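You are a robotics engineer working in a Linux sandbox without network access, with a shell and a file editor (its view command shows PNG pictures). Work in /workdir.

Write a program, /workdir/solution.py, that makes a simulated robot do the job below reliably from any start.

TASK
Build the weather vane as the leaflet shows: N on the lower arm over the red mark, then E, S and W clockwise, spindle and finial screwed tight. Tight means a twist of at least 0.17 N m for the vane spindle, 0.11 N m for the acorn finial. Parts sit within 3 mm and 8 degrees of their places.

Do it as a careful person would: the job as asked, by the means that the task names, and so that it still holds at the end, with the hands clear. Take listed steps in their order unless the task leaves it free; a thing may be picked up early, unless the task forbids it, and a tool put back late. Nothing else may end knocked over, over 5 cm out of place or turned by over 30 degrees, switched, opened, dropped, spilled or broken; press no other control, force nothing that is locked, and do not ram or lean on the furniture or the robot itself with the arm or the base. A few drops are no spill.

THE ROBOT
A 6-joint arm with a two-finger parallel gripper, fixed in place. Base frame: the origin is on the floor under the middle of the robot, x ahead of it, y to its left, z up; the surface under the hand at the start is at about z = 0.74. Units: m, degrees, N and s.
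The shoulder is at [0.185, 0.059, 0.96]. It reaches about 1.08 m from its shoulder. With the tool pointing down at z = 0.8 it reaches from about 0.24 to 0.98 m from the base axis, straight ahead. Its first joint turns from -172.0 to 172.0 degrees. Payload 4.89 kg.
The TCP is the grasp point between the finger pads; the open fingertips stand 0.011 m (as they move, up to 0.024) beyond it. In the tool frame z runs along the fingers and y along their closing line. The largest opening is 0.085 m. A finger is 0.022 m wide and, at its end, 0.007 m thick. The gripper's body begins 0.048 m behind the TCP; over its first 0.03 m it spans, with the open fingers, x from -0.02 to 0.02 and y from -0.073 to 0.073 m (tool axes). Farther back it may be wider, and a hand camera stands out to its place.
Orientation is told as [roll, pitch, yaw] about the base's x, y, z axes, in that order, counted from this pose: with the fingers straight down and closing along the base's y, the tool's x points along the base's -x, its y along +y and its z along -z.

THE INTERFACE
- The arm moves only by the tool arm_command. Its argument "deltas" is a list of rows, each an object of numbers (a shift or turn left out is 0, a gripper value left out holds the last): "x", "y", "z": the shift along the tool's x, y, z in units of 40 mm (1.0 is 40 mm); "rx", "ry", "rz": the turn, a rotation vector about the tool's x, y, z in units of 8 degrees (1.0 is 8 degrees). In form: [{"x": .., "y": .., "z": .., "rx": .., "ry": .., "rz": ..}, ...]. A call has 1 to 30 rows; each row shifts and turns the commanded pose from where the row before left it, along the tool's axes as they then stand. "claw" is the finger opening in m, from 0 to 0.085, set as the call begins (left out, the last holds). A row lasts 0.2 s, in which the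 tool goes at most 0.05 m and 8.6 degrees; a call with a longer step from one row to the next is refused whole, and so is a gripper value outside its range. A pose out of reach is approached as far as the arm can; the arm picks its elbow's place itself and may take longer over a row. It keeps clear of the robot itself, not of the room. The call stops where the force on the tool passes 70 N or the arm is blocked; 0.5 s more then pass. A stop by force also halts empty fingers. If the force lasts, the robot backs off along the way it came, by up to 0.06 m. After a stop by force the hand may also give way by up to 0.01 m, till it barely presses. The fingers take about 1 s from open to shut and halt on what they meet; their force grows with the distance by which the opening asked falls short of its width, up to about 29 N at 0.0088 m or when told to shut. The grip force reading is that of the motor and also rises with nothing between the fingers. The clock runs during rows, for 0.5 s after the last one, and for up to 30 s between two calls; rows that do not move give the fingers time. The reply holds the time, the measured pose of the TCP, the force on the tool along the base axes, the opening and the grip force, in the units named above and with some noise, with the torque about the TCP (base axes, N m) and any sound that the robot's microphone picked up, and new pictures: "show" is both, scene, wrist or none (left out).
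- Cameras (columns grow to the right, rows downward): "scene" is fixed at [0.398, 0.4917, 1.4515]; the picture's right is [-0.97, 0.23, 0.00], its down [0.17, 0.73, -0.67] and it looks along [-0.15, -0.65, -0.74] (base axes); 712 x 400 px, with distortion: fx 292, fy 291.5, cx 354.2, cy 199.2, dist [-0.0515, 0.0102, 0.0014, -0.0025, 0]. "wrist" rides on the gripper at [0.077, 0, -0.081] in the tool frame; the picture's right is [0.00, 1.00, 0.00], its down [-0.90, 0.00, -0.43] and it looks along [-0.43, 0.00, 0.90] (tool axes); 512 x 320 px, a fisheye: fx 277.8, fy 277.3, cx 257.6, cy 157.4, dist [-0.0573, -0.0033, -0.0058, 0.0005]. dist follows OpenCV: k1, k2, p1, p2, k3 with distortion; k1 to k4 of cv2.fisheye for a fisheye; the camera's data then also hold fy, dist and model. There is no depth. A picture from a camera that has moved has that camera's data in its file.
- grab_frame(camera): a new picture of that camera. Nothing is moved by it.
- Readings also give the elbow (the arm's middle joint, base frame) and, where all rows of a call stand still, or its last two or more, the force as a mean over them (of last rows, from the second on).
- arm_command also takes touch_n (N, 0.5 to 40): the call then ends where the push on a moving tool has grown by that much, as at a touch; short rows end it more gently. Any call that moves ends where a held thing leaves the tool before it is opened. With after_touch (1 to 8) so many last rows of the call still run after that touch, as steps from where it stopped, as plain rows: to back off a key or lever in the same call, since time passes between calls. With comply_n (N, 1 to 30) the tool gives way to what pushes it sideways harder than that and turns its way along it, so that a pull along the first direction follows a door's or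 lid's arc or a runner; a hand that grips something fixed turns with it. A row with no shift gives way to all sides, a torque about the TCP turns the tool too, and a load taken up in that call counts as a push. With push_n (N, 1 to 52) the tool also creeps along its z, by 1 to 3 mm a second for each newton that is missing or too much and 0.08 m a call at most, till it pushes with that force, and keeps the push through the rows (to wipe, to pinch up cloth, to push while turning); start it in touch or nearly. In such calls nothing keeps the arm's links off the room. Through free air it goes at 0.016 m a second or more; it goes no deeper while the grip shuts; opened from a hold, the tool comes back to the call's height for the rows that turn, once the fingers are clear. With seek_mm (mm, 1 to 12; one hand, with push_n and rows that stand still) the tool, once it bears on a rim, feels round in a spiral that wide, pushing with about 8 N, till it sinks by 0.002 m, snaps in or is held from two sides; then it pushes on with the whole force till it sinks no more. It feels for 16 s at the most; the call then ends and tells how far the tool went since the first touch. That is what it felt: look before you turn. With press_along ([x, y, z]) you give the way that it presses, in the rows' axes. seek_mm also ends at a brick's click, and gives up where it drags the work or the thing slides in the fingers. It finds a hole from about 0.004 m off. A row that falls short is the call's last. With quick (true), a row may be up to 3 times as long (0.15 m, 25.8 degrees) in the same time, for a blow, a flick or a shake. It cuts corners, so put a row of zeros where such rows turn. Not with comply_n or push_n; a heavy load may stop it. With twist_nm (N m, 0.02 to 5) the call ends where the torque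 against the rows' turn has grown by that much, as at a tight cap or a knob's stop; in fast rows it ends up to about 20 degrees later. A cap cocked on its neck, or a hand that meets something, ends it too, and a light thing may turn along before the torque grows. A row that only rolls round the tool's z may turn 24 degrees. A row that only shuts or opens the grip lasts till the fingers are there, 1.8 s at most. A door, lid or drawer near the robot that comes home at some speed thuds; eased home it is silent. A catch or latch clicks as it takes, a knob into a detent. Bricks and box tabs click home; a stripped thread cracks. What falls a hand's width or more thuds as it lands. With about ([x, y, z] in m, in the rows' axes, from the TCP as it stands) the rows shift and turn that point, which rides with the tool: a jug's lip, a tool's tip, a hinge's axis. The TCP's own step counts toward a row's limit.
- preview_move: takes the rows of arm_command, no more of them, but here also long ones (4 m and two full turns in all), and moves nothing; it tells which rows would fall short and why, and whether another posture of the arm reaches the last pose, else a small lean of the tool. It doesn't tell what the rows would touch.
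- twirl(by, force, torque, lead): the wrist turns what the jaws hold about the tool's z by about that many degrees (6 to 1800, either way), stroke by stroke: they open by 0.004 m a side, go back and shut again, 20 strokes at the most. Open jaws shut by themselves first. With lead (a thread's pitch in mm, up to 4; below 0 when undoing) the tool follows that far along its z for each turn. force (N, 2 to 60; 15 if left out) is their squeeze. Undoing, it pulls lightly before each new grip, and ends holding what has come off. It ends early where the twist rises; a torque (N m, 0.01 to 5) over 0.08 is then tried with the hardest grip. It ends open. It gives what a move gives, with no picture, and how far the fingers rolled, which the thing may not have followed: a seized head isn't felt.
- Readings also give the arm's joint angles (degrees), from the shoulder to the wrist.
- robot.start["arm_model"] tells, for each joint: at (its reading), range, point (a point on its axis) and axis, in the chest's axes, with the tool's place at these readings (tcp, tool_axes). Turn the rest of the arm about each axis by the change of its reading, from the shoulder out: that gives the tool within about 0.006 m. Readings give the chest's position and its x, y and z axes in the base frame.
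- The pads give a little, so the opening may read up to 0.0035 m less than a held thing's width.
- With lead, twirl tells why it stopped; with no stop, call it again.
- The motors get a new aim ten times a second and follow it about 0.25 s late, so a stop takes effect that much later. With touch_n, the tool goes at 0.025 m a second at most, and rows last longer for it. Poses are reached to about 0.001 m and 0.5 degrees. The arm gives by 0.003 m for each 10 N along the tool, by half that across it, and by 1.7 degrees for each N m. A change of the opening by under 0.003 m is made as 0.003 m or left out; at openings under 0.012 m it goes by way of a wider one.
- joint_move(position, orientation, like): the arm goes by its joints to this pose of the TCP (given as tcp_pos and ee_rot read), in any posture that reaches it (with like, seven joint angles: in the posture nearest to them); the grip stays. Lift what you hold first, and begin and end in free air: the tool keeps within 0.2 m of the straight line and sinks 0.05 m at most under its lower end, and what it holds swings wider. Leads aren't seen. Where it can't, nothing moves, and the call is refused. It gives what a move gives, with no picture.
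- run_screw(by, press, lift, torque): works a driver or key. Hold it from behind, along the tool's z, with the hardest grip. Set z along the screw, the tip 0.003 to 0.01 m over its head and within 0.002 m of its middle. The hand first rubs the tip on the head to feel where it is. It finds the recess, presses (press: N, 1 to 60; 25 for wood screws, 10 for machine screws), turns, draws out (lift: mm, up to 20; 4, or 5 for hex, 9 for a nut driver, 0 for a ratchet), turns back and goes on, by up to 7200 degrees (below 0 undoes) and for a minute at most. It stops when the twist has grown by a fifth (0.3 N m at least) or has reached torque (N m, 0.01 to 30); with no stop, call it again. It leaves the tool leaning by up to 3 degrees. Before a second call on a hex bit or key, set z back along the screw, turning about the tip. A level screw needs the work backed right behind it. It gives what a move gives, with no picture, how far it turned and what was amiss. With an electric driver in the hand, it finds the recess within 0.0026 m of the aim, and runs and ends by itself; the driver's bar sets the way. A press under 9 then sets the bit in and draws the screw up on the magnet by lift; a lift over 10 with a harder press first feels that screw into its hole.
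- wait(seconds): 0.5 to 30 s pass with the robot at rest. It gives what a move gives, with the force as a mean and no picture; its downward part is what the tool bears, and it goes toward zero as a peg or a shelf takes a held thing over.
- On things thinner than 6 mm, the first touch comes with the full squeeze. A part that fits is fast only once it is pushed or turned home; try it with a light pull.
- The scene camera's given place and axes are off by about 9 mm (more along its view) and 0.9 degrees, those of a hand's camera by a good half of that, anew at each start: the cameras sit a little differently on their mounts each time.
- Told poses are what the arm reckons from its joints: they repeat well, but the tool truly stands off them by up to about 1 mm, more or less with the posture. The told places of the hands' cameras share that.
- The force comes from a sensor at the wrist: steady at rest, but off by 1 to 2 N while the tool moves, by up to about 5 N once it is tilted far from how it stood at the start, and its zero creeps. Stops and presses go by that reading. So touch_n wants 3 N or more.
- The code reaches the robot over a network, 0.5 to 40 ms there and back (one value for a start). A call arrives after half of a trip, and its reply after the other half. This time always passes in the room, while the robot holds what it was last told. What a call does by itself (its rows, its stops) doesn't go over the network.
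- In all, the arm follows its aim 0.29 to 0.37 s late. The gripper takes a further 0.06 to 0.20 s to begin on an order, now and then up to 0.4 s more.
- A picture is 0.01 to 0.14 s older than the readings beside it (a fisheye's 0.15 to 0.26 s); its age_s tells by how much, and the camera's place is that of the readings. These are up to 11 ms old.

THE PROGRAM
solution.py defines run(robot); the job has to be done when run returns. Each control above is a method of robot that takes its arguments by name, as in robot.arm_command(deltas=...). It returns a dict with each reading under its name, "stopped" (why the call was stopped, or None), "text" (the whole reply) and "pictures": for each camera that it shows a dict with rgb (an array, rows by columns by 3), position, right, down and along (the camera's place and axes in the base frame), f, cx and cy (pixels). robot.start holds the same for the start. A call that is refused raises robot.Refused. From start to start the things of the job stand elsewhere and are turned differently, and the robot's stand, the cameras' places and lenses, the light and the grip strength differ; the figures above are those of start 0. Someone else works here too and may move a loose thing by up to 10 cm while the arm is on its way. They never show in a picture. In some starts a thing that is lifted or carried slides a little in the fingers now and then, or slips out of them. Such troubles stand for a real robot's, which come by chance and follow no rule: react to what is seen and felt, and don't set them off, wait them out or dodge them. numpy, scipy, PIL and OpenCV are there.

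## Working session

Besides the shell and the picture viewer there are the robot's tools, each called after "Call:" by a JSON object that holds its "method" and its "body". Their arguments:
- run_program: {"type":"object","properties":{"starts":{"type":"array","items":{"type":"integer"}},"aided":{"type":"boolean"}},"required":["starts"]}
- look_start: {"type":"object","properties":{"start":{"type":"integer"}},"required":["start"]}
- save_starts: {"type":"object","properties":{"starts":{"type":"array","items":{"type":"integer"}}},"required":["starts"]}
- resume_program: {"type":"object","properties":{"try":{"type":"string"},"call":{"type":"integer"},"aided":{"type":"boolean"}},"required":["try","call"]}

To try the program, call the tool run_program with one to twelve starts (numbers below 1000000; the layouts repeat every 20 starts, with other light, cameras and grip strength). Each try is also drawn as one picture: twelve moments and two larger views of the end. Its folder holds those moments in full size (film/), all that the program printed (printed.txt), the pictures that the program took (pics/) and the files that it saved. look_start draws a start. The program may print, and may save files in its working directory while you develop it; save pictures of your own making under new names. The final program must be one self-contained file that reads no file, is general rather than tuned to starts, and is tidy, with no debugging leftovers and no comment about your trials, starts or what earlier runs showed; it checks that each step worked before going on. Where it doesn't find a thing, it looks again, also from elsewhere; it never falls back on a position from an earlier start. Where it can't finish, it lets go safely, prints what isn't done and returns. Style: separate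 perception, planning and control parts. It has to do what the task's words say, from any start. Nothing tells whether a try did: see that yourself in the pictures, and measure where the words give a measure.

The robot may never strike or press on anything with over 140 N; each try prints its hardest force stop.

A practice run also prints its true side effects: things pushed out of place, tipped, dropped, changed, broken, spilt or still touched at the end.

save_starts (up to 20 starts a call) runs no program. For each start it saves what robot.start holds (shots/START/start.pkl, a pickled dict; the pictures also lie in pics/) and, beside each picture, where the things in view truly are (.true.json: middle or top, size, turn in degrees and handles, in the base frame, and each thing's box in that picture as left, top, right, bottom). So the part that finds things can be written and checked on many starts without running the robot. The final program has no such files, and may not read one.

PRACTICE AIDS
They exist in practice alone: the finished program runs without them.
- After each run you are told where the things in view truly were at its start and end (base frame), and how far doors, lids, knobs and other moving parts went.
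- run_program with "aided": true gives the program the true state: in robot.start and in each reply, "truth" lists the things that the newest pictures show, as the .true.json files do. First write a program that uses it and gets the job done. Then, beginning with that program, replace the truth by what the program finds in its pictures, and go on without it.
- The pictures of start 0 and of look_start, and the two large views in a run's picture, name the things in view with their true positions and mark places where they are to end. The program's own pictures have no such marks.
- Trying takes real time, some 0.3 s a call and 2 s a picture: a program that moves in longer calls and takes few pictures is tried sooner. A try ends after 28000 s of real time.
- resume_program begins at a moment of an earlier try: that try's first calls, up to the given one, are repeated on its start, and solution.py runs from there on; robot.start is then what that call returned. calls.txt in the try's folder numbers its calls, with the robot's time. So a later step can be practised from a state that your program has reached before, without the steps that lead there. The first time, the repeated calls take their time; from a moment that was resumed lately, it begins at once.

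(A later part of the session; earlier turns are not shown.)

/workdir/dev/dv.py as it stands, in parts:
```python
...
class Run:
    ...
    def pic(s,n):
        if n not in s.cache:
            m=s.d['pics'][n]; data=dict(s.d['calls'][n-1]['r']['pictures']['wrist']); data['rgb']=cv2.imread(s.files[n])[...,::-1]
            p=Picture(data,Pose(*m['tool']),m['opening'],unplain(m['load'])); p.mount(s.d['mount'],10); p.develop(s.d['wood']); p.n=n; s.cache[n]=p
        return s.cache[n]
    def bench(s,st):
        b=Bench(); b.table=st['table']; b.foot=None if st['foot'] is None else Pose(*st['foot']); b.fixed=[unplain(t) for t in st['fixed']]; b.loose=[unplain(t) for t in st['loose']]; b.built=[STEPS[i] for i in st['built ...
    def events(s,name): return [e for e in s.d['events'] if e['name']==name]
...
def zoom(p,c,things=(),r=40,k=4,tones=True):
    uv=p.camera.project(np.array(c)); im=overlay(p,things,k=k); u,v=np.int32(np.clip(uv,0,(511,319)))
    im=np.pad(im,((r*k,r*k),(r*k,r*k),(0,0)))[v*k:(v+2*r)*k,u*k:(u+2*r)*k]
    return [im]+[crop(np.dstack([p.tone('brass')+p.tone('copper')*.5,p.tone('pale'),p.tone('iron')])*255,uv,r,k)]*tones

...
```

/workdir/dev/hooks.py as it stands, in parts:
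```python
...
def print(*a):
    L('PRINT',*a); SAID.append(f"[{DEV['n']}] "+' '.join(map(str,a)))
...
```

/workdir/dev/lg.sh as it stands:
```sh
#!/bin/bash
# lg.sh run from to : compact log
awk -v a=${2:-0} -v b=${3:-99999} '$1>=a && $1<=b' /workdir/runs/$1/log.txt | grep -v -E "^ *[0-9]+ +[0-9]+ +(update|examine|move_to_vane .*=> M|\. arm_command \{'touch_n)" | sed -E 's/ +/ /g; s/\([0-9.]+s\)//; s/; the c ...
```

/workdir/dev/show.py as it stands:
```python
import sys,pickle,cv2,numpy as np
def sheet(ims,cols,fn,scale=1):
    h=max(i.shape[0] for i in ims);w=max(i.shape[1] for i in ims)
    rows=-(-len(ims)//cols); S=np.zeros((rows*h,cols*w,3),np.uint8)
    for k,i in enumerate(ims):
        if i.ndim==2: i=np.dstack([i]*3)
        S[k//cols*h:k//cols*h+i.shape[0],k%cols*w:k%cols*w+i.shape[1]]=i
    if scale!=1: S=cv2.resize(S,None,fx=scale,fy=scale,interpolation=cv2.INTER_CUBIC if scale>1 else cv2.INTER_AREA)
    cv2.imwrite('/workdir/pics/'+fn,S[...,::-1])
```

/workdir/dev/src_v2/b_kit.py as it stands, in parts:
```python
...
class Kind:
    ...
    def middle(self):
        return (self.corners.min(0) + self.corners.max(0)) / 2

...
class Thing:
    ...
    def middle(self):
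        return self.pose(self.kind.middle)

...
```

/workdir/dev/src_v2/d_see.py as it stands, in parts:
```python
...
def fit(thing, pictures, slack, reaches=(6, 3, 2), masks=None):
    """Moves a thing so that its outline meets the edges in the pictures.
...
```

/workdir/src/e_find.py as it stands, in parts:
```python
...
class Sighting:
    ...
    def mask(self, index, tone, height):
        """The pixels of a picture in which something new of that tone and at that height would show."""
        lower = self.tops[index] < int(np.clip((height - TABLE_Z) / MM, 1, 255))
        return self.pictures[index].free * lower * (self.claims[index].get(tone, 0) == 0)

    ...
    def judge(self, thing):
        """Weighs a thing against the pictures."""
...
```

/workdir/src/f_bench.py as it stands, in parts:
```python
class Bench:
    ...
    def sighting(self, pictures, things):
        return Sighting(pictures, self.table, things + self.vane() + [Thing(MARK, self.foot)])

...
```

```bash
cd /workdir; dev/lg.sh 041_start135 413 470 | cut -c1-200 | head -40; echo ------; dev/lg.sh 041_start137 375 470 | cut -c1-200 | head -50; echo -----; dev/lg.sh 041_start138 420 490 | cut -c1-200 | head -50
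```

```text
 413 1123 last_look letter N@[316, -348, 3]y-168l90<err[0.2, 0.4, -0.0] y-168 l90> pic413 => None 
 413 1123 PRINT The letter N: the letter N is no longer where it was.
 413 1123 recover letter N
 415 1126 look_around [0.32, -0.361, 0.818]
 421 1138 complete letter N
 425 1148 found letter N@[316, -348, 3]y-168l90<err[0.3, 0.4, -0.0] y-168 l90>
 425 1148 pick letter N@[316, -348, 3]y-168l90<err[0.3, 0.4, -0.0] y-168 l90> G(P[315.3, -342.8, 765.2]y101.7l135 w34/52 c9.9)
 427 1153 last_look letter N@[316, -348, 3]y-168l90<err[0.3, 0.4, -0.0] y-168 l90> pic427 => None 
 427 1153 PRINT The letter N: the letter N is no longer where it was.
 427 1153 recover letter N
 429 1156 look_around [0.319, -0.36, 0.818]
 435 1168 complete letter N
 439 1178 found letter N@[316, -348, 3]y-168l90<err[0.1, 0.3, 0.0] y-168 l90>
 439 1178 pick letter N@[316, -348, 3]y-168l90<err[0.1, 0.3, 0.0] y-168 l90> G(P[315.1, -342.9, 765.2]y101.8l135 w34/52 c9.9)
 441 1183 last_look letter N@[316, -348, 3]y-168l90<err[0.1, 0.3, 0.0] y-168 l90> pic441 => None 
 441 1183 PRINT The letter N: the letter N is no longer where it was.
 441 1183 recover letter N
 443 1186 look_around [0.319, -0.36, 0.817]
 449 1198 complete letter N
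 453 1208 found letter N@[316, -348, 3]y-168l90<err[0.1, 0.2, -0.0] y-168 l90>
 453 1208 pick letter N@[316, -348, 3]y-168l90<err[0.1, 0.2, -0.0] y-168 l90> G(P[315.1, -343.0, 765.2]y101.8l135 w34/52 c9.9)
 455 1213 last_look letter N@[316, -348, 3]y-168l90<err[0.1, 0.2, -0.0] y-168 l90> pic455 => None 
 455 1213 PRINT The letter N: the letter N is no longer where it was.
 455 1213 recover letter N
 457 1217 look_around [0.319, -0.36, 0.818]
 463 1228 complete letter N
 467 1238 found letter N@[316, -348, 3]y-168l90<err[0.3, 0.2, -0.0] y-168 l90>
 467 1238 pick letter N@[316, -348, 3]y-168l90<err[0.3, 0.2, -0.0] y-168 l90> G(P[315.3, -343.0, 765.2]y101.7l135 w34/52 c9.9)
 469 1243 last_look letter N@[316, -348, 3]y-168l90<err[0.3, 0.2, -0.0] y-168 l90> pic469 => None 
 469 1243 PRINT The letter N: the letter N is no longer where it was.
 469 1243 recover letter N
------
 375 991 insert letter N M(G(P[695.9, -226.8, 809.1]y-133.8l180 w6/24 c0.3) -> P[335.8, -488.3, 836.8]y-135.5l0 s0)
 377 998 INJECT DROP letter N [0.46, -0.4428, 1.0142]
 379 1000 . {'claw': 0.0} [0.4599, -0.443, 1.0144] w 0.0 F [1.1, 0.1, 0.8] 
 379 1000 PRINT The letter N: the letter N left the fingers.
 379 1000 recover letter N
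 381 1004 look_around [0.46, -0.443, 1.014]
 387 1018 found letter N@[420, -480, 41]y158l85<err[0.1, -1.2, 11.9] y-138 l90>
 387 1018 complete letter N
 391 1028 found letter N@[414, -481, 49]y-137l144<err[-6.4, -2.1, 20.4] y-138 l90>
 395 1040 look_around [0.42, -0.48, 0.781]
 401 1055 found letter N@[413, -484, 48]y40l47<err[-7.1, -5.1, 18.8] y-138 l90>
 405 1066 found letter N@[420, -480, 30]y-171l89<err[0.3, -0.5, 0.5] y-138 l90>
 409 1077 found letter N@[420, -479, 30]y174l90<err[0.4, -0.4, 0.6] y-138 l90>
 409 1077 move_to_vane letter N@[420, -479, 30]y174l90<err[0.4, -0.4, 0.6] y-138 l90> letter N => None 
 409 1077 set_aside letter N@[420, -479, 30]y174l90<err[0.4, -0.4, 0.6] y-138 l90>
 409 1077 drag letter N@[420, -479, 30]y174l90<err[0.4, -0.4, 0.6] y-138 l90> M(G(P[420.1, -491.1, 781.3]y90.0l135 w39/57 c17.4) -> P[457.7, -507.8, 756.9]y174.1l90 s0)
 411 1088 last_look letter N@[420, -479, 30]y174l90<err[0.4, -0.4, 0.6] y-138 l90> pic411 => P[0.5, 1.7, 0.0]y-0.2l0 
 413 1092 feel P[418.6, -491.1, 781.3]y89.8l135 5 => True P[418.5, -491.3, 781.5]y90.1l135[0.3, 0.7, 2.9] 
 414 1094 . {'claw': 0.0} [0.4186, -0.4914, 0.7808] w 0.0059 F [0.1, 0.6, 3.4] 
 416 1100 feel P[433.0, -539.4, 764.8]y90.0l135 3.5 => False P[432.2, -539.9, 769.5]y89.8l135[1.0, 1.1, 4.3] 
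 422 1112 found letter N@[433, -520, 17]y-12l90<err[1.3, -0.6, -0.7] y94 l91>
 422 1112 move_to_vane letter N@[433, -520, 17]y-12l90<err[1.3, -0.6, -0.7] y94 l91> letter N => None 
 422 1112 set_aside letter N@[433, -520, 17]y-12l90<err[1.3, -0.6, -0.7] y94 l91>
 422 1112 pick letter N@[433, -520, 17]y-12l90<err[1.3, -0.6, -0.7] y94 l91> G(P[432.9, -545.0, 767.6]y89.1l148 w6/24 c3.3)
 424 1120 last_look letter N@[433, -520, 17]y-12l90<err[1.3, -0.6, -0.7] y94 l91> pic424 => None 
 424 1120 PRINT The letter N: the letter N is no longer where it was.
 424 1120 recover letter N
 426 1123 look_around [0.433, -0.558, 0.824]
 432 1134 complete letter N
 436 1139 found letter N@[435, -519, 15]y110l91<err[2.6, -0.1, -2.9] y94 l91>
 436 1139 move_to_vane letter N@[435, -519, 15]y110l91<err[2.6, -0.1, -2.9] y94 l91> letter N => None 
 436 1139 set_aside letter N@[435, -519, 15]y110l91<err[2.6, -0.1, -2.9] y94 l91>
 436 1139 drag letter N@[435, -519, 15]y110l91<err[2.6, -0.1, -2.9] y94 l91> M(G(P[434.5, -538.3, 766.7]y89.6l170 w6/24 c1.1) -> P[406.5, -515.8, 757.7]y110.2l91 s0)
 438 1148 last_look letter N@[435, -519, 15]y110l91<err[2.6, -0.1, -2.9] y94 l91> pic438 => P[-0.4, -0.0, 0.0]y-0.2l0 
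 440 1153 feel P[432.6, -539.6, 766.7]y89.5l170 5 => True P[432.5, -539.7, 766.3]y89.2l170[0.6, 0.1, 2.2] 
 441 1154 . {'claw': 0.0} [0.4325, -0.5396, 0.7663] w 0.0059 F [0.6, 0.3, 2.0] 
 443 1159 feel P[406.3, -566.6, 765.0]y89.6l170 3.5 => False P[406.3, -566.7, 766.2]y89.5l170[0.9, 0.1, 2.2] 
 449 1170 found letter N@[407, -546, 17]y111l91<err[1.0, -0.0, -0.1] y-90 l90>
 449 1170 move_to_vane letter N@[407, -546, 17]y111l91<err[1.0, -0.0, -0.1] y-90 l90> letter N => None 
 449 1170 set_aside letter N@[407, -546, 17]y111l91<err[1.0, -0.0, -0.1] y-90 l90>
 449 1170 drag letter N@[407, -546, 17]y111l91<err[1.0, -0.0, -0.1] y-90 l90> M(G(P[407.0, -562.5, 765.2]y-90.0l180 w6/24 c0.5) -> P[447.0, -514.5, 757.7]y110.6l91 s0)
 451 1179 last_look letter N@[407, -546, 17]y111l91<err[1.0, -0.0, -0.1] y-90 l90> pic451 => P[5.4, 5.3, 0.0]y-0.6l0 
 453 1184 feel P[406.2, -561.6, 765.2]y-90.6l180 5 => True P[406.8, -560.9, 765.3]y-90.5l180[0.6, 0.0, 1.3] 
 456 1187 . {'claw': 0.0} [0.4065, -0.5617, 0.7654] w 0.0059 F [0.7, -0.2, 1.1] 
 458 1192 feel P[447.1, -562.5, 761.6]y-90.0l180 3.5 => False P[447.2, -562.3, 765.5]y-90.3l180[0.7, 0.1, 1.2] 
 464 1202 found letter N@[449, -547, 16]y111l91<err[1.8, -0.7, -1.2] y-90 l90>
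 464 1202 move_to_vane letter N@[449, -547, 16]y111l91<err[1.8, -0.7, -1.2] y-90 l90> letter N => None 
 464 1202 set_aside letter N@[449, -547, 16]y111l91<err[1.8, -0.7, -1.2] y-90 l90>
 464 1202 drag letter N@[449, -547, 16]y111l91<err[1.8, -0.7, -1.2] y-90 l90> M(G(P[448.9, -563.2, 765.2]y-89.8l180 w6/24 c0.6) -> P[408.7, -515.2, 757.7]y110.8l91 s0)
 466 1211 last_look letter N@[449, -547, 16]y111l91<err[1.8, -0.7, -1.2] y-90 l90> pic466 => P[5.2, 6.4, 0.0]y-0.7l0 
-----
 420 1134 . {'claw': 0.0} [0.5214, -0.1141, 0.8097] w 0.0059 F [0.4, 0.2, 1.1] 
 421 1136 insert letter N M(G(P[521.0, -113.5, 809.1]y-135.0l180 w6/24 c0.3) -> P[528.4, -452.3, 836.5]y-31.1l0 s0)
 422 1141 INJECT DROP letter N [0.5523, -0.2379, 0.8776]
 424 1143 . {'claw': 0.0} [0.5528, -0.2372, 0.8777] w 0.0 F [0.5, 0.7, 0.9] 
 424 1143 PRINT The letter N: the letter N left the fingers.
 424 1143 recover letter N
 426 1147 look_around [0.553, -0.237, 0.878]
 432 1157 found letter N@[570, -287, 3]y-147l90<err[-0.9, 0.4, 0.0] y-147 l90>
 432 1157 found small brass ring@[288, -382, 4]y-0l0<err[-0.6, -0.5, -0.0] y0 l0>
 432 1157 complete letter N
 436 1169 found letter N@[570, -287, 3]y-147l90<err[-1.3, 0.4, -0.0] y-147 l90>
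 436 1169 pick letter N@[570, -287, 3]y-147l90<err[-1.3, 0.4, -0.0] y-147 l90> G(P[567.0, -282.5, 765.2]y122.9l135 w34/52 c9.9)
 438 1175 last_look letter N@[570, -287, 3]y-147l90<err[-1.3, 0.4, -0.0] y-147 l90> pic438 => None 
 438 1175 PRINT The letter N: the letter N is no longer where it was.
 438 1175 recover letter N
 440 1178 look_around [0.576, -0.297, 0.818]
 446 1189 complete letter N
 450 1200 found letter N@[570, -286, 3]y-147l90<err[-1.4, 0.6, -0.0] y-147 l90>
 450 1200 pick letter N@[570, -286, 3]y-147l90<err[-1.4, 0.6, -0.0] y-147 l90> G(P[567.0, -282.3, 765.2]y122.8l135 w34/52 c9.9)
 452 1207 last_look letter N@[570, -286, 3]y-147l90<err[-1.4, 0.6, -0.0] y-147 l90> pic452 => None 
 452 1207 PRINT The letter N: the letter N is no longer where it was.
 452 1207 recover letter N
 454 1210 look_around [0.576, -0.297, 0.818]
 460 1221 complete letter N
 464 1231 found letter N@[570, -286, 3]y-147l90<err[-1.3, 0.6, -0.0] y-147 l90>
 464 1231 pick letter N@[570, -286, 3]y-147l90<err[-1.3, 0.6, -0.0] y-147 l90> G(P[567.1, -282.3, 765.2]y122.9l135 w34/52 c9.9)
 466 1237 last_look letter N@[570, -286, 3]y-147l90<err[-1.3, 0.6, -0.0] y-147 l90> pic466 => None 
 466 1237 PRINT The letter N: the letter N is no longer where it was.
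 466 1237 recover letter N
 468 1241 look_around [0.577, -0.296, 0.818]
 474 1252 complete letter N
 478 1263 found letter N@[570, -286, 3]y-147l90<err[-1.3, 0.7, -0.0] y-147 l90>
 478 1263 pick letter N@[570, -286, 3]y-147l90<err[-1.3, 0.7, -0.0] y-147 l90> G(P[567.0, -282.2, 765.2]y122.9l135 w34/52 c9.9)
 480 1270 last_look letter N@[570, -286, 3]y-147l90<err[-1.3, 0.7, -0.0] y-147 l90> pic480 => None 
 480 1270 PRINT The letter N: the letter N is no longer where it was.
 480 1270 recover letter N
 482 1273 look_around [0.577, -0.297, 0.818]
 488 1284 complete letter N
```

```bash
cd /workdir; cat src/j_job*
```

```text
# ======================================================================================================================
# The job
# ======================================================================================================================

class Builder:
    """Builds the vane step by step, checks each step and tries again where one went wrong."""
    ATTEMPTS = 12

    def __init__(self, robot):
        self.hand, self.bench = Hand(robot), Bench()
        self.planner = Planner(Kinematics(robot.start))
        self.scout = Scout(self.hand, self.planner, self.bench)
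        self.tight, self.done, self.straight = [], [], {}

    def build(self):
        try:
            self.scout.get_bearings()
        except Trouble as trouble:
            print(f"Looking over the table: {trouble}.")
            self.scout.get_bearings()
        for step in STEPS:
            self.persist(step)
            self.done.append(step)
            for play in STRAIGHTEN_AFTER.get(step.kind, ()):
                self.straight[play.kind] = self.straighten(play)

    def left_to_do(self):
        return [f"fit the {step.kind.name}" for step in STEPS if step not in self.done] \
            + [f"set the {kind.name} straight" for kind, straight in self.straight.items() if not straight]

    def persist(self, step):
        for attempt in range(self.ATTEMPTS):
            try:
                if attempt:
                    self.recover(step)
                return self.complete(step)
            except Lost:
                raise
            except Trouble as trouble:
                print(f"The {step.kind.name}: {trouble}.")
        raise Trouble(f"the {step.kind.name} could not be fitted")

    def complete(self, step):
        if step not in self.bench.built:
            self.add(step)
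        seen = self.on_vane(step)
        if not seen:
            self.bench.built.remove(step)
            raise Trouble("it is not on the vane")
        if seen.pose.p[2] - step.thing(self.bench.foot).pose.p[2] > 3 * MM:
            self.reseat(step, seen)
            raise Trouble("it sat too high")
        if step.tight and step not in self.tight:
            self.tighten(step)

    def add(self, step):
        if step.kind is ARM:
            self.clear_the_way(step)
        thing, move = self.prepare(step)
        self.pick(thing, move.grasp)
        self.insert(step, move)
        self.bench.built.append(step)
        if step.tight:
            self.screw(step)
        self.let_go(move.grasp.opening)

    def on_vane(self, step):
        """The part as it is found on the vane, or None. The iron washer does not show on the iron arms: it is felt."""
        if step.kind is not WASHER:
            return self.scout.inspect(step) or self.scout.inspect(step, 40)
        washer = step.thing(self.bench.foot)
        grasp = next(self.planner.clear_grasps(washer, self.space_without(step)), None)
        if not grasp:
            raise Trouble("there is no room to feel for it")
        found = self.feel_for(grasp, grasp.width + 0.018)
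        self.let_go(grasp.width + 0.018)
        return washer if found else None

    def feel_for(self, grasp, opening):
        """Shuts the fingers where a part may lie; tells whether they halt at its width."""
        self.scout.go(grasp.hover, opening)
        self.hand.feel(grasp.tool.raised(2 * MM), 5)
        return abs(self.hand.close() - grasp.width) < 4 * MM

    def space_without(self, step):
        bench = self.bench
        return Space(self.planner.arm, bench.fixed + bench.loose + bench.vane([s for s in bench.built if s != step]))

    def recover(self, step):
        """Gets the hand empty and clear, and looks for what it may have lost."""
        hand, bench = self.hand, self.bench
        if hand.load:
            return self.put_back()
        point = hand.pose.p
        self.let_go(hand.opening + 0.01)
        if step.kind in bench.missing() and step not in bench.built \
                and np.linalg.norm((point - step.thing(bench.foot).pose.p)[:2]) < 0.05 and self.on_vane(step):
            bench.built.append(step)
        else:
            self.scout.look_around(point)

    def finish(self):
        """Leaves the hand empty and high above the table."""
        for action in (self.put_back, self.scout.rise):
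            try:
                action()
            except Trouble as trouble:
                print(f"While clearing the hand: {trouble}.")

    # Finding a part and making it ready.

    def find(self, kind):
        """The part of a kind that lies nearest to the foot, freshly examined."""
        bench, searches = self.bench, self.searches(kind)
        for _ in range(14):
            guess = bench.nearest(kind, bench.foot.p)
            if guess:
                thing = self.scout.examine(guess)
                if thing:
                    return thing
                if kind in bench.missing():
                    self.scout.look_around(guess.middle)
            elif next(searches, "none left") == "none left":
                break
        raise Lost(f"the {kind.name} was not found")

    def searches(self, kind):
        """Ever more thorough searches for a missing part, also under the long ones."""
        yield self.scout.look_around(self.bench.foot.p, self.scout.SLANTED_VIEWS)
        yield self.scout.look_around(self.bench.foot.p)
        yield self.scout.survey()
        if kind is WASHER:
            self.comb_arms()
            yield self.scout.look_around(self.bench.foot.p, self.scout.SLANTED_VIEWS)
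        for cover in [thing for thing in self.bench.loose if thing.kind in (ARROW, ARM)]:
            cover = self.scout.examine(cover) if cover in self.bench.loose else None
            if cover:
                self.set_aside(cover)
                yield self.scout.look_around(cover.middle)
        yield self.scout.survey((), 0.26, 50)
        yield self.scout.survey((), 0.26, -50)

    def comb_arms(self):
        """Feels along the tops of the arms for the iron washer, and puts it on the table if it lies there."""
        hand = self.hand
        for grasp in self.planner.arm_probes(self.bench.vane(), self.scout.space()):
            if self.feel_for(grasp, 0.06):
                hand.shut(grasp.width, grasp.load)
                hand.follow([grasp.hover], 6 * MM)
                return self.put_back()
            hand.open(0.06)
            hand.follow([grasp.hover], 0.012)

    def move_to_vane(self, thing, step, space):
        """Screws go on with the hand upright, and only a fallen letter goes on straight from lying."""
        if thing.kind in LETTERS:
            slide, most_tilt = 0.0, 50.0
        elif thing.pose.lean > 35:
            return None
        else:
            slide, most_tilt = (0.0, 1.0) if step.tight else (max(0.0, step.entry - step.seat - 20) * MM, 35.0)
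        return self.planner.move(thing, step.goals(self.bench.foot), space, slide, most_tilt)

    def prepare(self, step):
        """Finds the part and a move that takes it to the vane; stands it up or frees it first if need be."""
        for _ in range(5):
            thing = self.find(step.kind)
            move = self.move_to_vane(thing, step, self.scout.space())
            if move:
                return thing, move
            self.set_aside(thing)
        raise Trouble("no way to take it was found")

    def set_aside(self, thing, depth=0):
        """Puts a part on open table, as upright as it can get; what is in the way of that is set aside instead."""
        bench, planner, space = self.bench, self.planner, self.scout.space()
        rests = (0, *sorted(rest for rest in thing.kind.rests + thing.kind.tips if 0 < rest < thing.rest), thing.rest)
        for rest in dict.fromkeys(thing.kind.rests if thing.kind in LETTERS and thing.rest == 0 else rests):
            spots = planner.free_spots(thing, rest, bench)
            move = planner.move(thing, spots, space) or planner.move(thing, spots, space, 9 * MM, 58.0)
            if move:
                self.pick(thing, move.grasp)
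                return self.put_down(move)
        covered = any(other in bench.loose for other in space.without(thing).lying_on(thing))
        move = None if covered else planner.drag(thing, space, bench.table)
        if move:
            return self.drag(thing, move)
        blockers = planner.blockers(thing, space, bench.loose)
        if not blockers or depth > 1:
            raise NoWay(f"the {thing.kind.name} cannot be reached")
        blocker = self.scout.examine(blockers[0])
        if blocker:
            self.set_aside(blocker, depth + 1)

    def clear_the_way(self, step):
        """Sets aside the later parts that the vane's arms would keep the hand from."""
        bench = self.bench
        for later in STEPS[STEPS.index(step) + 1:]:
            space = Space(self.planner.arm, bench.vane(STEPS[:STEPS.index(later)]))
            for thing in [t for t in bench.loose if t.kind is later.kind and t.kind is not ARM]:
                if np.linalg.norm(thing.middle - bench.foot.p) > 0.2 + thing.kind.radius:
                    continue
                if self.move_to_vane(thing, later, space) if thing.kind in LETTERS else \
                        self.planner.easy_to_take(thing, space):
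                    continue
                thing = self.scout.examine(thing)
                if thing:
                    with suppress(NoWay):
                        self.set_aside(thing)

    # Handling.

    def pick(self, thing, grasp):
        """Takes a part and lifts it clear."""
        hand = self.hand
        self.take(thing, grasp)
        space, cloud = self.scout.space(), hand.carried.cloud
        lift = next((h for h in np.arange(0.02, 0.14, 0.01) if space.distance(cloud + UP * h) > 0.01), 0.03)
        hand.follow([self.planner.arm.drawn_in(hand.pose.raised(lift))], 6 * MM)

    def drag(self, thing, move):
        """Takes a part and draws it out level; where it catches, it is left."""
        hand, grasp = self.hand, move.grasp
        self.take(thing, grasp)
        lifted = hand.pose.raised(self.planner.DRAG_HEIGHT)
        try:
            if not hand.follow([lifted, lifted.shifted((move.goal.p - thing.pose.p) * (1, 1, 0))], 5 * MM, touch_n=4):
                raise Trouble(f"the {thing.kind.name} caught on something")
        except Trouble:
            hand.open(grasp.opening)
            way_out = self.planner.exit(hand.pose, grasp.opening, self.scout.space(), 0.035, True)
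            hand.follow([way_out] if way_out else [lifted, grasp.hover], 0.01)
            raise
        self.set_down(move)

    def take(self, thing, grasp):
        """Takes hold of a loose part after a last look from close by."""
        self.scout.go(grasp.hover, grasp.opening)
        shift = self.bench.last_look(thing, self.scout.snap())
        if shift is None:
            raise Trouble(f"the {thing.kind.name} is no longer where it was")
        self.take_hold(replace(grasp, tool=shift * grasp.tool))
        self.bench.loose.remove(thing)

    def take_hold(self, grasp):
        """Comes in on a part by feel and shuts the fingers on it; failing that, the hand goes back."""
        hand, tool = self.hand, grasp.tool
        try:
            near = tool.shifted(unit(grasp.hover.p - tool.p) * 0.022)
            if not (hand.follow([near], 0.015, touch_n=6) and hand.feel(tool, 5)) and hand.pose.gap(tool)[0] > 2 * MM:
                raise Trouble("the fingers met something on their way down")
            hand.settle(tool)
            hand.shut(grasp.width, grasp.load, grasp.width if grasp.loose else 5 * MM)
        except Trouble:
            self.planner.failed.append(tool)
            hand.open(grasp.opening)
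            hand.follow([grasp.hover], 0.01)
            raise

    def put_down(self, move):
        self.scout.go(move.grasp.tool_for(move.goal).raised(0.035))
        self.set_down(move)

    def set_down(self, move):
        """Lowers the held part onto the table or into the rack, and lets go."""
        kind, tool = move.grasp.load.kind, move.grasp.tool_for(move.goal)
        if kind in LETTERS and move.goal.lean < 20:
            self.lower(tool, 15 * MM)
        else:
            self.hand.feel(tool.raised(move.short or -4 * MM), 3.5)
        self.bench.loose.append(Thing(kind, move.goal))
        self.let_go(move.grasp.opening)

    def put_back(self):
        """Puts down whatever the hand holds, on the nearest free spot."""
        hand = self.hand
        if hand.load:
            thing, space = hand.carried, self.scout.space()
            grasp = Grasp(hand.pose, hand.load, hand.opening, hand.opening + 0.018, 0.0)
            for rest in sorted(thing.kind.rests, key=lambda rest: rest != thing.rest):
                for goal in self.planner.free_spots(thing, rest, self.bench):
                    for _, short in self.planner.release(grasp, goal, space, 0.015, 60.0):
                        return self.put_down(Move(grasp, goal, short))
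            raise Trouble(f"there is no place to put the {thing.kind.name} down")

    def let_go(self, opening):
        hand = self.hand
        hand.open(opening)
        away = hand.pose.shifted(-0.02 * hand.pose.R[:, 2])
        hand.follow([away, self.planner.arm.drawn_in(away.raised(0.03))], 0.012)
        space = self.scout.space()
        rise = next((h for h in np.arange(0, 0.12, 0.02) if space.room(hand.pose.raised(h), MAX_OPENING) > 0.02), 0.0)
        if rise:
            hand.follow([self.planner.arm.drawn_in(hand.pose.raised(rise))], 0.02)

    # Fitting.

    def insert(self, step, move):
        """Brings the held part over its post or socket and lowers it; a screw only as far as its thread."""
        on_foot = self.bench.foot.inverse() * move.grasp.tool_for(move.goal)
        depth = (step.entry - step.seat) * MM
        for _ in range(3):
            seated = self.line_up(on_foot, depth + 0.025)
            if self.set_on_thread(seated.raised(depth)) if step.tight else self.lower(seated, depth, move.short):
                return
            too_soon = self.hand.pose.p[2] - seated.p[2] - depth
            self.hand.follow([self.hand.pose.raised(0.025 + abs(too_soon))], 0.01)
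            if too_soon > 0.012:
                break
        raise Trouble("it would not go home")

    def line_up(self, on_foot, height):
        """Hovers over the seat until a picture shows the foot where it is reckoned; gives the hand's seated pose."""
        for _ in range(4):
            foot = self.bench.foot
            self.scout.go((foot * on_foot).raised(height))
            if not self.bench.track_foot([self.scout.snap()]):
                self.scout.relocate_foot()
            elif self.bench.foot.gap(foot)[0] < 3 * MM:
                return self.bench.foot * on_foot
        raise Trouble("the foot could not be made out")

    def lower(self, seated, depth, short=0.0):
        """Lowers the held part by feel, seeking its way where it catches; tells whether it went home.

        A part that has slid in the fingers bears on its seat early: that much is allowed once seeking gains nothing."""
        hand = self.hand
        hand.arrive(seated.raised(depth + 5 * MM))
        for _ in range(8):
            hand.descend(seated.p[2] + short - 1.5 * MM)
            caught = hand.pose.p[2]
            if caught - seated.p[2] < short + 3.5 * MM:
                return True
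            hand.seek()
            sunk, height = caught - hand.pose.p[2], hand.pose.p[2] - seated.p[2]
            if sunk < 1.5 * MM or (sunk > depth - 2 * MM > 10 * MM):
                return height < short + 9 * MM
        return False

    def set_on_thread(self, entry):
        hand = self.hand
        hand.arrive(entry.raised(5 * MM))
        if hand.descend(entry.p[2] - 5 * MM):
            return False
        return hand.pose.p[2] < entry.p[2] - 0.5 * MM or hand.seek()

    def reseat(self, step, seen):
        """Takes hold of a part that sits too high on the vane, and works it down."""
        seat = step.thing(self.bench.foot).pose
        move = self.planner.rework(seen, seat, self.space_without(step), 1.0 if step.tight else 50.0)
        if not move:
            raise Trouble("it sits too high, out of the fingers' reach")
        self.scout.go(move.grasp.hover, move.grasp.opening)
        self.take_hold(move.grasp)
        try:
            if step.tight:
                self.screw(step)
            else:
                self.hand.seek()
        finally:
            self.let_go(move.grasp.opening)

    def screw(self, step):
        """Runs a screw part down until the twist rises. The pads may also slip on it, which is not felt."""
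        for _ in range(4):
            stop = self.hand.twirl(900, 1.6 * step.tight, 1.25)
            if stop:
                if "torque asked for" in stop:
                    self.tight.append(step)
                return

    def tighten(self, step):
        """Turns a screw part on until the twist is well above what is asked, or is all that the pads can give."""
        twists = []
        for margin in (1.5, 1.5, 1.25, 1.2, 1.15, 1.1, 1.05):
            twists = sorted(twists + self.wrench(step))[-3:]
            if np.mean(twists) > margin * step.tight:
                return self.tight.append(step)
        raise Trouble("it is not tight yet")

    def wrench(self, step):
        """Takes a screw part by its thickest girth and turns it in small steps; gives the twist felt at each."""
        hand, axis = self.hand, self.bench.foot.p
        grasp = self.planner.wrench(step.thing(self.bench.foot), self.scout.space())
        if not grasp:
            raise Trouble("there is no room to tighten it")
        self.scout.go(grasp.tool.shifted(-0.07 * grasp.tool.R[:, 2]), grasp.opening)
        try:
            hand.feel(grasp.tool, 5)
            hand.settle(grasp.tool)
            zero, twists = hand.resting_twist(axis), []
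            hand.shut(grasp.width)
            while len(twists) < 6 or (len(twists) < 12 and np.mean(twists[-3:]) < 1.7 * step.tight):
                hand.pivot(-4.3, axis)
                twists.append(hand.twist(axis) - zero)
            return twists
        finally:
            hand.open(grasp.opening)
            hand.follow([hand.pose.shifted(-0.07 * hand.pose.R[:, 2])], 0.012)

    def straighten(self, play):
        """Screwing drags the arms round on their square and swings the arrow; tells whether they are set straight."""
        for _ in range(7):
            try:
                step = next((s for s in STEPS if s.kind is play.kind and self.turn_of(s) > play.allowed), None)
                if not step:
                    return True
                self.pinch(step, play)
            except Trouble as trouble:
                print(f"Setting the {play.kind.name} straight: {trouble}.")
        return False

    def turn_of(self, step):
        seen = self.scout.inspect(step) or self.scout.inspect(step, 40)
        return abs(wrap(seen.pose.yaw - step.thing(self.bench.foot).pose.yaw)) if seen else np.inf

    def pinch(self, step, play):
        """Closes the fingers where a part should lie, which brings it there."""
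        hand, poses = self.hand, self.planner.aligner(play, step.thing(self.bench.foot).pose, self.scout.space())
        if not poses:
            raise Trouble("there is no room for the fingers")
        tool, hover = poses
        self.scout.go(hover, MAX_OPENING)
        try:
            if hand.feel(tool, 4):
                hand.settle(tool)
                hand.open(play.opening * MM)
        finally:
            hand.open(MAX_OPENING)
            hand.follow([hover], 0.012)


def run(robot):
    builder = Builder(robot)
    try:
        builder.build()
    except Exception as error:
        print(f"Stopped: {error}.")
    builder.finish()
    left = builder.left_to_do()
    print(f"Not done: {', '.join(left)}." if left else "The weather vane is built.")
```

```bash
cd /workdir; cat src/i_scout* src/h_hand*
```

```text
class Scout:
    """Takes the hand about the table and keeps the knowledge of the bench up to date."""
    SWEEP_Z = 1.11
    FOOT_VIEWS = ((0.33, 0, -25, (0, 8)), (0.3, 80, -10, (15, 10)), (0.3, 140, -25, (-25, 8)),
                  (0.3, -70, -15, (-20, 10)), (0.3, -150, -25, (25, 8)), (0.29, -100, 10, (0, 12)),
                  (0.3, 0, 10, (10, 10)))
    HIGH_VIEWS = ((0.36, -60, -5), (0.36, 0, -15), (0.36, 60, -5))
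    WIDE_VIEWS = ((0.42, 0, -15), (0.42, 70, -5), (0.42, -70, -5))
    SLANTED_VIEWS = ((0.25, -80, 25), (0.25, 0, 25), (0.25, 80, 25))

    def __init__(self, hand, planner, bench):
        self.hand, self.planner, self.bench, self.arm = hand, planner, bench, planner.arm
        self.mount_error, self.wood = np.zeros(6), None

    def space(self):
        return Space(self.arm, self.bench.things())

    def azimuth(self, point):
        return bearing(point - self.arm.shoulder)

    def go(self, tool, opening=None):
        """Travels to a pose, clear of all that is known; empty fingers go to the opening on the way."""
        hand, options = self.hand, {} if opening is None else {"claw": float(opening)}
        way = self.planner.way(hand.pose, tool, self.space(), max(hand.opening, opening or 0.0), hand.load)
        try:
            hand.follow(way, **options)
        except OutOfReach:
            self.planner.failed.append(tool)
            raise

    def snap(self):
        picture = self.hand.picture()
        picture.mount(self.mount_error, 10)
        picture.develop(self.wood)
        return picture

    def look(self, target, views):
        """Pictures of a point, from views given as distance, yaw against the way out from the robot, and tilt."""
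        pictures = []
        for distance, yaw, tilt, *aim in views:
            opening = self.hand.opening if self.hand.load else MAX_OPENING
            tool = self.planner.view(target, distance, self.azimuth(target) + yaw, tilt, self.space(), opening, *aim)
            if tool:
                with suppress(OutOfReach):
                    self.go(tool, None if self.hand.load else opening)
                    pictures.append(self.snap())
        return pictures

    def rise(self):
        hand = self.hand
        hand.follow([self.arm.drawn_in(hand.pose.raised(max(0.0, self.SWEEP_Z - hand.pose.p[2])))])

    def sweep(self, radius):
        """Pictures from high up, all round the arm's reach."""
        hand, pictures = self.hand, []
        self.rise()
        for azimuth in sorted((-85, -62, -39, -16, 7), reverse=self.azimuth(hand.pose.p) > -39):
            place = self.arm.shoulder * (1, 1, 0) + heading(azimuth) * radius + UP * self.SWEEP_Z
            hand.follow(self.arm.glide(hand.pose, Pose(place, hand_rotation(azimuth, -12))))
            pictures.append(hand.picture())
            pictures[-1].mount(self.mount_error, 18)
        return pictures

    def get_bearings(self):
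        """Finds the table, the leaflet and the foot, and calibrates the camera on the foot."""
        bench, start, pictures = self.bench, self.hand.pose.p, []
        for radius in (0.68, 0.5, 0.78):
            pictures += self.sweep(radius)
            self.wood = wood_colour(pictures)
            if self.read_table(pictures, start) and bench.find_foot(pictures) and bench.fixed:
                break
        if not bench.foot:
            raise Trouble("the foot was not found")
        foot, close = bench.foot, self.calibrate_camera()
        for picture in pictures:
            picture.mount(self.mount_error, 10)
        self.read_table(pictures + close, start)
        self.survey(pictures + close if foot.gap(bench.foot)[0] < 0.03 else close)

    def calibrate_camera(self):
        """Looks at the foot from all sides, for the camera's mount and for the red mark; gives the pictures."""
        bench = self.bench
        for _ in range(4):
            pictures = self.look(bench.foot.p + UP * 0.012, self.FOOT_VIEWS)
            bench.face_mark(pictures)
            self.mount_error, foot, misfit = calibrate(bench.foot, pictures)
            if misfit < 0.5 and Sighting(pictures, bench.table, []).judge(Thing(MARK, foot)).contrast > 0.5:
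                bench.foot = foot
                return pictures
            self.mount_error = np.zeros(6)
            bench.find_foot(self.look(bench.foot.p, self.WIDE_VIEWS))
        raise Trouble("the camera could not be calibrated")

    def read_table(self, pictures, start):
        for picture in pictures:
            picture.develop(self.wood)
        self.bench.table, self.bench.fixed = find_table(pictures, start), []
        if self.bench.table is not None:
            self.bench.find_leaflet(pictures)
        return self.bench.table is not None

    def relocate_foot(self):
        """Looks for the foot after it has gone from its place; gives how far it went."""
        bench, foot = self.bench, self.bench.foot
        for views in (self.WIDE_VIEWS, self.HIGH_VIEWS):
            pictures = self.look(bench.foot.p, views)
            if bench.find_foot(pictures) and bench.track_foot(pictures):
                return foot.gap(bench.foot)[0]
            bench.foot = foot
        raise Trouble("the foot was lost from sight")

    def survey(self, pictures=(), distance=0.35, yaw=0.0):
        """Looks over all of the table that is in reach, and finds every loose thing anew."""
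        bench, pictures = self.bench, list(pictures)
        boards = [thing.cloud[:, :2] for thing in bench.fixed if thing.kind is LEAFLET]
        for row, radius in enumerate(np.arange(0.4, 1.0, distance / 2)):
            for azimuth in np.arange(-105, 40, np.degrees(0.62 * distance / radius))[::1 if row % 2 else -1]:
                target = np.append((self.arm.shoulder + heading(azimuth) * radius)[:2], TABLE_Z)
                if inside(bench.table, target, -0.01) and not any(inside(board, target, 0.0) for board in boards):
                    pictures += self.look(target, [(distance, yaw, -15, (0, 5))])
        if not bench.track_foot(pictures[-16:]) and self.relocate_foot() > 0.03:
            return self.survey((), distance, yaw)
        bench.find_leaflet(pictures)
        bench.update(pictures, bench.table, bench.loose + [t for t in bench.fixed if t.kind in FIXTURES])
        self.read_letters()

    def read_letters(self):
        """Tells the letters apart by looking along the rack at their faces."""
        bench = self.bench
        racks = [thing for thing in bench.fixed if thing.kind is RACK]
        if racks and any(step.kind in LETTERS and step not in bench.built for step in STEPS):
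            rack = racks[0]
            pictures = [picture for x in (-0.09, 0.0, 0.09)
                        for picture in self.look(rack.pose((x, 0, 0.045)), [self.face_on(rack)])]
            near = [t for t in bench.loose if t.kind in LETTERS and np.linalg.norm(t.middle - rack.middle) < 0.15]
            bench.update(pictures, patch(rack.middle, 0.15), near)

    def face_on(self, thing):
        across = wrap(2 * (bearing(thing.pose.R[:, 1]) - self.azimuth(thing.middle))) / 2
        return 0.23, across, 25

    def close_views(self, thing):
        if thing.kind in LETTERS and abs(thing.pose.R[2, 1]) < 0.5:
            return [(0.22, self.face_on(thing)[1] + side, 22) for side in (-25, 25)]
        if thing.kind.tone == "iron" and np.linalg.norm(thing.middle - self.bench.foot.p) < 0.09:
            return self.SLANTED_VIEWS
        views = [(max(0.22, 1.9 * thing.kind.radius), yaw, 5) for yaw in (-50, 50)]
        return [*views, *self.SLANTED_VIEWS] if thing.kind.bore and thing.pose.lean > 20 else views

    def examine(self, thing):
        """Looks closely at a loose part, and again if it lies another way up than was thought; gives it, or None."""
        pictures = []
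        for _ in range(2):
            pictures += self.look(thing.middle, self.close_views(thing))
            self.bench.update(pictures, patch(thing.middle, 0.12 + thing.kind.radius), [thing])
            guess, thing = thing, self.bench.nearest(thing.kind, thing.middle)
            if not thing or np.linalg.norm(thing.middle - guess.middle) > 0.03:
                return None
            if thing.kind.round or angle_between(thing.pose.R[2], guess.pose.R[2]) < 20:
                break
        return thing

    def look_around(self, point, views=HIGH_VIEWS):
        """Searches the neighbourhood of a point for whatever is missing."""
        target = np.append(point[:2], TABLE_Z)
        self.bench.update(self.look(target, views), patch(target, 0.3))

    def inspect(self, step, swivel=0):
        """Looks at a part on the vane from two sides; gives it as it is seen there, or None."""
        target = step.thing(self.bench.foot).middle
        distance = max(0.24, 2.2 * step.kind.radius)
        side = wrap(2 * (self.bench.foot.yaw + step.yaw + 90 - self.azimuth(target))) / 2
        yaws = (-75, 75) if step.kind.round else (side - 25, side + 25)
        pictures = self.look(target, [(distance, yaw + swivel, 20) for yaw in yaws])
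        if not self.bench.track_foot(pictures):
            self.relocate_foot()
        return self.bench.seen_on_vane(step, pictures)


# ======================================================================================================================
# Control
# ======================================================================================================================

class Trouble(Exception):
    """A step did not go as planned; the job recovers and tries again."""


class OutOfReach(Trouble):
    """The arm could not get to a pose."""


class NoWay(Trouble):
    """The hand has no way to take a part."""


class Lost(Trouble):
    """A part is nowhere to be seen, so that trying again is of no use."""


class Hand:
    """The arm and its gripper: moves, grips, feels and takes pictures."""

    def __init__(self, robot):
        self.robot, self.load, self.held_width = robot, None, 0.0
        self.take(robot.start)

    def take(self, reply):
        self.reply, self.opening = reply, reply["width"]
        turned = Rotation.from_euler("xyz", reply["ee_rot"], degrees=True).as_matrix()
        self.pose = Pose(reply["tcp_pos"], turned @ FINGERS_DOWN)

    @property
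    def carried(self):
        """The held part where it is reckoned to be."""
        return Thing(self.load.kind, self.pose * self.load.pose) if self.load else None

    def command(self, rows, **options):
        """Sends rows; tells whether they ran to their end. Any stop that was not asked for is trouble."""
        try:
            self.take(self.robot.arm_command(deltas=rows, **options))
        except self.robot.Refused as refusal:
            raise Trouble(f"a move was refused: {refusal}")
        if self.load and self.opening < max(0.6 * self.held_width, 1.5 * MM):
            name, self.load = self.load.kind.name, None
            raise Trouble(f"the {name} left the fingers")
        if "out of reach" in self.reply["text"]:
            raise OutOfReach("a pose was out of reach")
        if self.reply["stopped"] and not {"touch_n", "push_n", "twist_nm"} & set(options):
            raise Trouble(f"a move stopped: {self.reply['stopped']}")
        return not self.reply["stopped"]

    def follow(self, way, step=None, **options):
        """Goes through poses in rows of at most step, easing in and out; tells whether it got to the end."""
        step, spin = step or (0.024 if self.load else 0.04), 5.5 if self.load else 7.5
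        way = [self.pose] + list(way)
        cost = np.cumsum([0] + [max(d / step, angle / spin, 1e-6) for d, angle in map(Pose.gap, way, way[1:])])

        def pose_at(c):
            i = min(np.searchsorted(cost, c, "right"), len(way) - 1)
            a, b, share = way[i - 1], way[i], (c - cost[i - 1]) / (cost[i] - cost[i - 1])
            return Pose(a.p + (b.p - a.p) * share, a.R @ turn(rotvec_of(a.R.T @ b.R) * share))

        legs = np.linspace(0, cost[-1], int(cost[-1] // 26) + 2)
        for begin, end in zip(legs, legs[1:]):
            count = int(np.ceil(end - begin)) + (2 if end - begin > 1 else 0)
            pace = np.minimum(np.minimum(np.arange(1, count + 1), np.arange(count, 0, -1)), 3.0)
            poses = [self.pose] + [pose_at(c) for c in begin + (end - begin) * np.cumsum(pace) / pace.sum()]
            steps = [a.inverse() * b for a, b in zip(poses, poses[1:])]
            rows = [dict(zip(("x", "y", "z", "rx", "ry", "rz"), map(float, (*s.p / 0.04, *rotvec_of(s.R) / 8))))
                    for s in steps]
            if not self.command(rows, **options):
                return False
        return True

    def settle(self, pose):
        """Takes out what the last move left of the way to a pose."""
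        for _ in range(4):
            distance, angle = self.pose.gap(pose)
            if distance < 0.6 * MM and angle < 0.5:
                break
            self.follow([pose])

    def feel(self, pose, force):
        """Goes slowly toward a pose; tells whether it got there without a touch."""
        return self.follow([pose], step=4 * MM, touch_n=force)

    def arrive(self, pose):
        """Goes to a pose exactly, unless something is touched on the way."""
        if self.follow([pose], 0.01, touch_n=4):
            self.settle(pose)

    def descend(self, z):
        """Goes straight down to a height; tells whether it got there without a touch."""
        return self.feel(self.pose.raised(z - self.pose.p[2]), 4)

    def seek(self):
        """Pushes the held part straight down and feels round; tells whether it found its hole."""
        self.command([{}] * 3, push_n=6, seek_mm=4, press_along=[float(v) for v in -self.pose.R[2]])
        return "held from two sides" in self.reply["text"]

    def pivot(self, angle, axis):
        """Turns a little about the upright line through a point."""
        about = self.pose.inverse()(np.append(axis[:2], self.pose.p[2]))
        self.command([dict(zip(("rx", "ry", "rz"), map(float, self.pose.R[2] * angle / 8)))], about=about.tolist())

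    def open(self, opening):
        self.load = None
        self.command([{}], claw=float(min(opening, MAX_OPENING)))

    def close(self):
        """Shuts the fingers; gives the width at which they halt."""
        self.command([{}], claw=0.0)
        return self.opening

    def shut(self, width, load=None, slack=5 * MM):
        """Shuts the fingers on something that should be this wide, or narrower by the slack."""
        if not max(width - slack, 1.5 * MM) < self.close() < width + 3 * MM:
            raise Trouble(f"the fingers shut to {self.opening / MM:.0f} mm, not to {width / MM:.0f} mm")
        self.load, self.held_width = load, self.opening

    def twirl(self, angle, torque, pitch):
        """Screws what stands between the fingers clockwise; gives why it stopped early, or None."""
        self.load = None
        try:
            self.take(self.robot.twirl(by=angle, force=30, torque=torque, lead=pitch))
        except self.robot.Refused as refusal:
            raise Trouble(f"a turn was refused: {refusal}")
        return self.reply["stopped"]

    def twist(self, axis):
        """The torque on the hand about the upright line through a point."""
        return self.reply["ft_torque"][2] + np.cross(self.pose.p - axis, self.reply["contact_force"])[2]

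    def resting_twist(self, axis):
        values = []
        for _ in range(4):
            self.take(self.robot.wait(seconds=0.5))
            values.append(self.twist(axis))
        return float(np.mean(values))

    def picture(self):
        self.command([{}], show="wrist")
        return Picture(self.reply["pictures"]["wrist"], self.pose, self.opening, self.carried)
```

```bash
cd /workdir/dev; export OMP_NUM_THREADS=1; cat > x80.py <<'E'
from dv import *
ims=[]
for name,ns in (('041_start135',(399,413)),('041_start138',(438,)),('041_start137',(424,))):
    r=Run(name)
    for e in r.events('last_look'):
        if e['args'][1] in ns:
            b=r.bench(e['state']); t=e['args'][0]
            thing=[u for u in b.loose if u.kind.name==t[0] and np.allclose(u.pose.p,t[1])][0]
            p=r.pic(e['args'][1])
            s=b.sighting([p],[o for o in b.fixed+b.loose if o is not thing])
            seen,_=fit(thing,[p],(0.003,0.003,0,0,0,2.0),(7,4,2),[s.mask(0,thing.kind.tone,thing.middle[2])])
            print(name,e['args'][1],(seen.middle-thing.middle)*1000,s.judge(seen),s.judge(thing))
            ims+=zoom(p,thing.middle,[thing],r=70,k=3,tones=False)+zoom(p,thing.middle,[seen],r=70,k=3)
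cv2.imwrite('../pics/a.png',np.vstack([np.hstack(ims[i:i+3]) for i in range(0,len(ims),3)])[...,::-1])
E
python3 x80.py
```

```text
041_start135 399 [ 0.15  0.29 -0.  ] Verdict(in_view=np.float64(1.0), contrast=np.float64(0.8930347154040926), support=np.float64(0.9203511733590208), merit=np.float64(0.0010583722978392352)) Verdict(in_view=np.float64(1.0), contrast=np.float64(0.883285137679568), support=np.float64(0.9129931191875224), merit=np.float64(0.0010271381679222535))
041_start135 413 [-1.09 -1.59  0.  ] Verdict(in_view=np.float64(1.0), contrast=np.float64(0.062403945606261814), support=np.float64(0.36149767732357513), merit=np.float64(-0.00017787102781125722)) Verdict(in_view=np.float64(1.0), contrast=np.float64(0.07063563118220664), support=np.float64(0.13596676577429861), merit=np.float64(-8.358048017969528e-05))
041_start138 438 [-3.74 -4.66  0.  ] Verdict(in_view=np.float64(1.0), contrast=np.float64(0.00991161522030528), support=np.float64(0.3136974324039315), merit=np.float64(-0.0003515529200788581)) Verdict(in_view=np.float64(1.0), contrast=np.float64(-0.011167051799161654), support=np.float64(0.02499639351953426), merit=np.float64(-5.4875729899550826e-05))
041_start137 424 [-1.56 -0.54  0.  ] Verdict(in_view=np.float64(1.0), contrast=np.float64(0.15381492547445902), support=np.float64(0.5229687800008437), merit=np.float64(-3.8998021321595546e-05)) Verdict(in_view=np.float64(1.0), contrast=np.float64(0.13092544416379565), support=np.float64(0.19398390754243341), merit=np.float64(-2.193044849697414e-05))
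```

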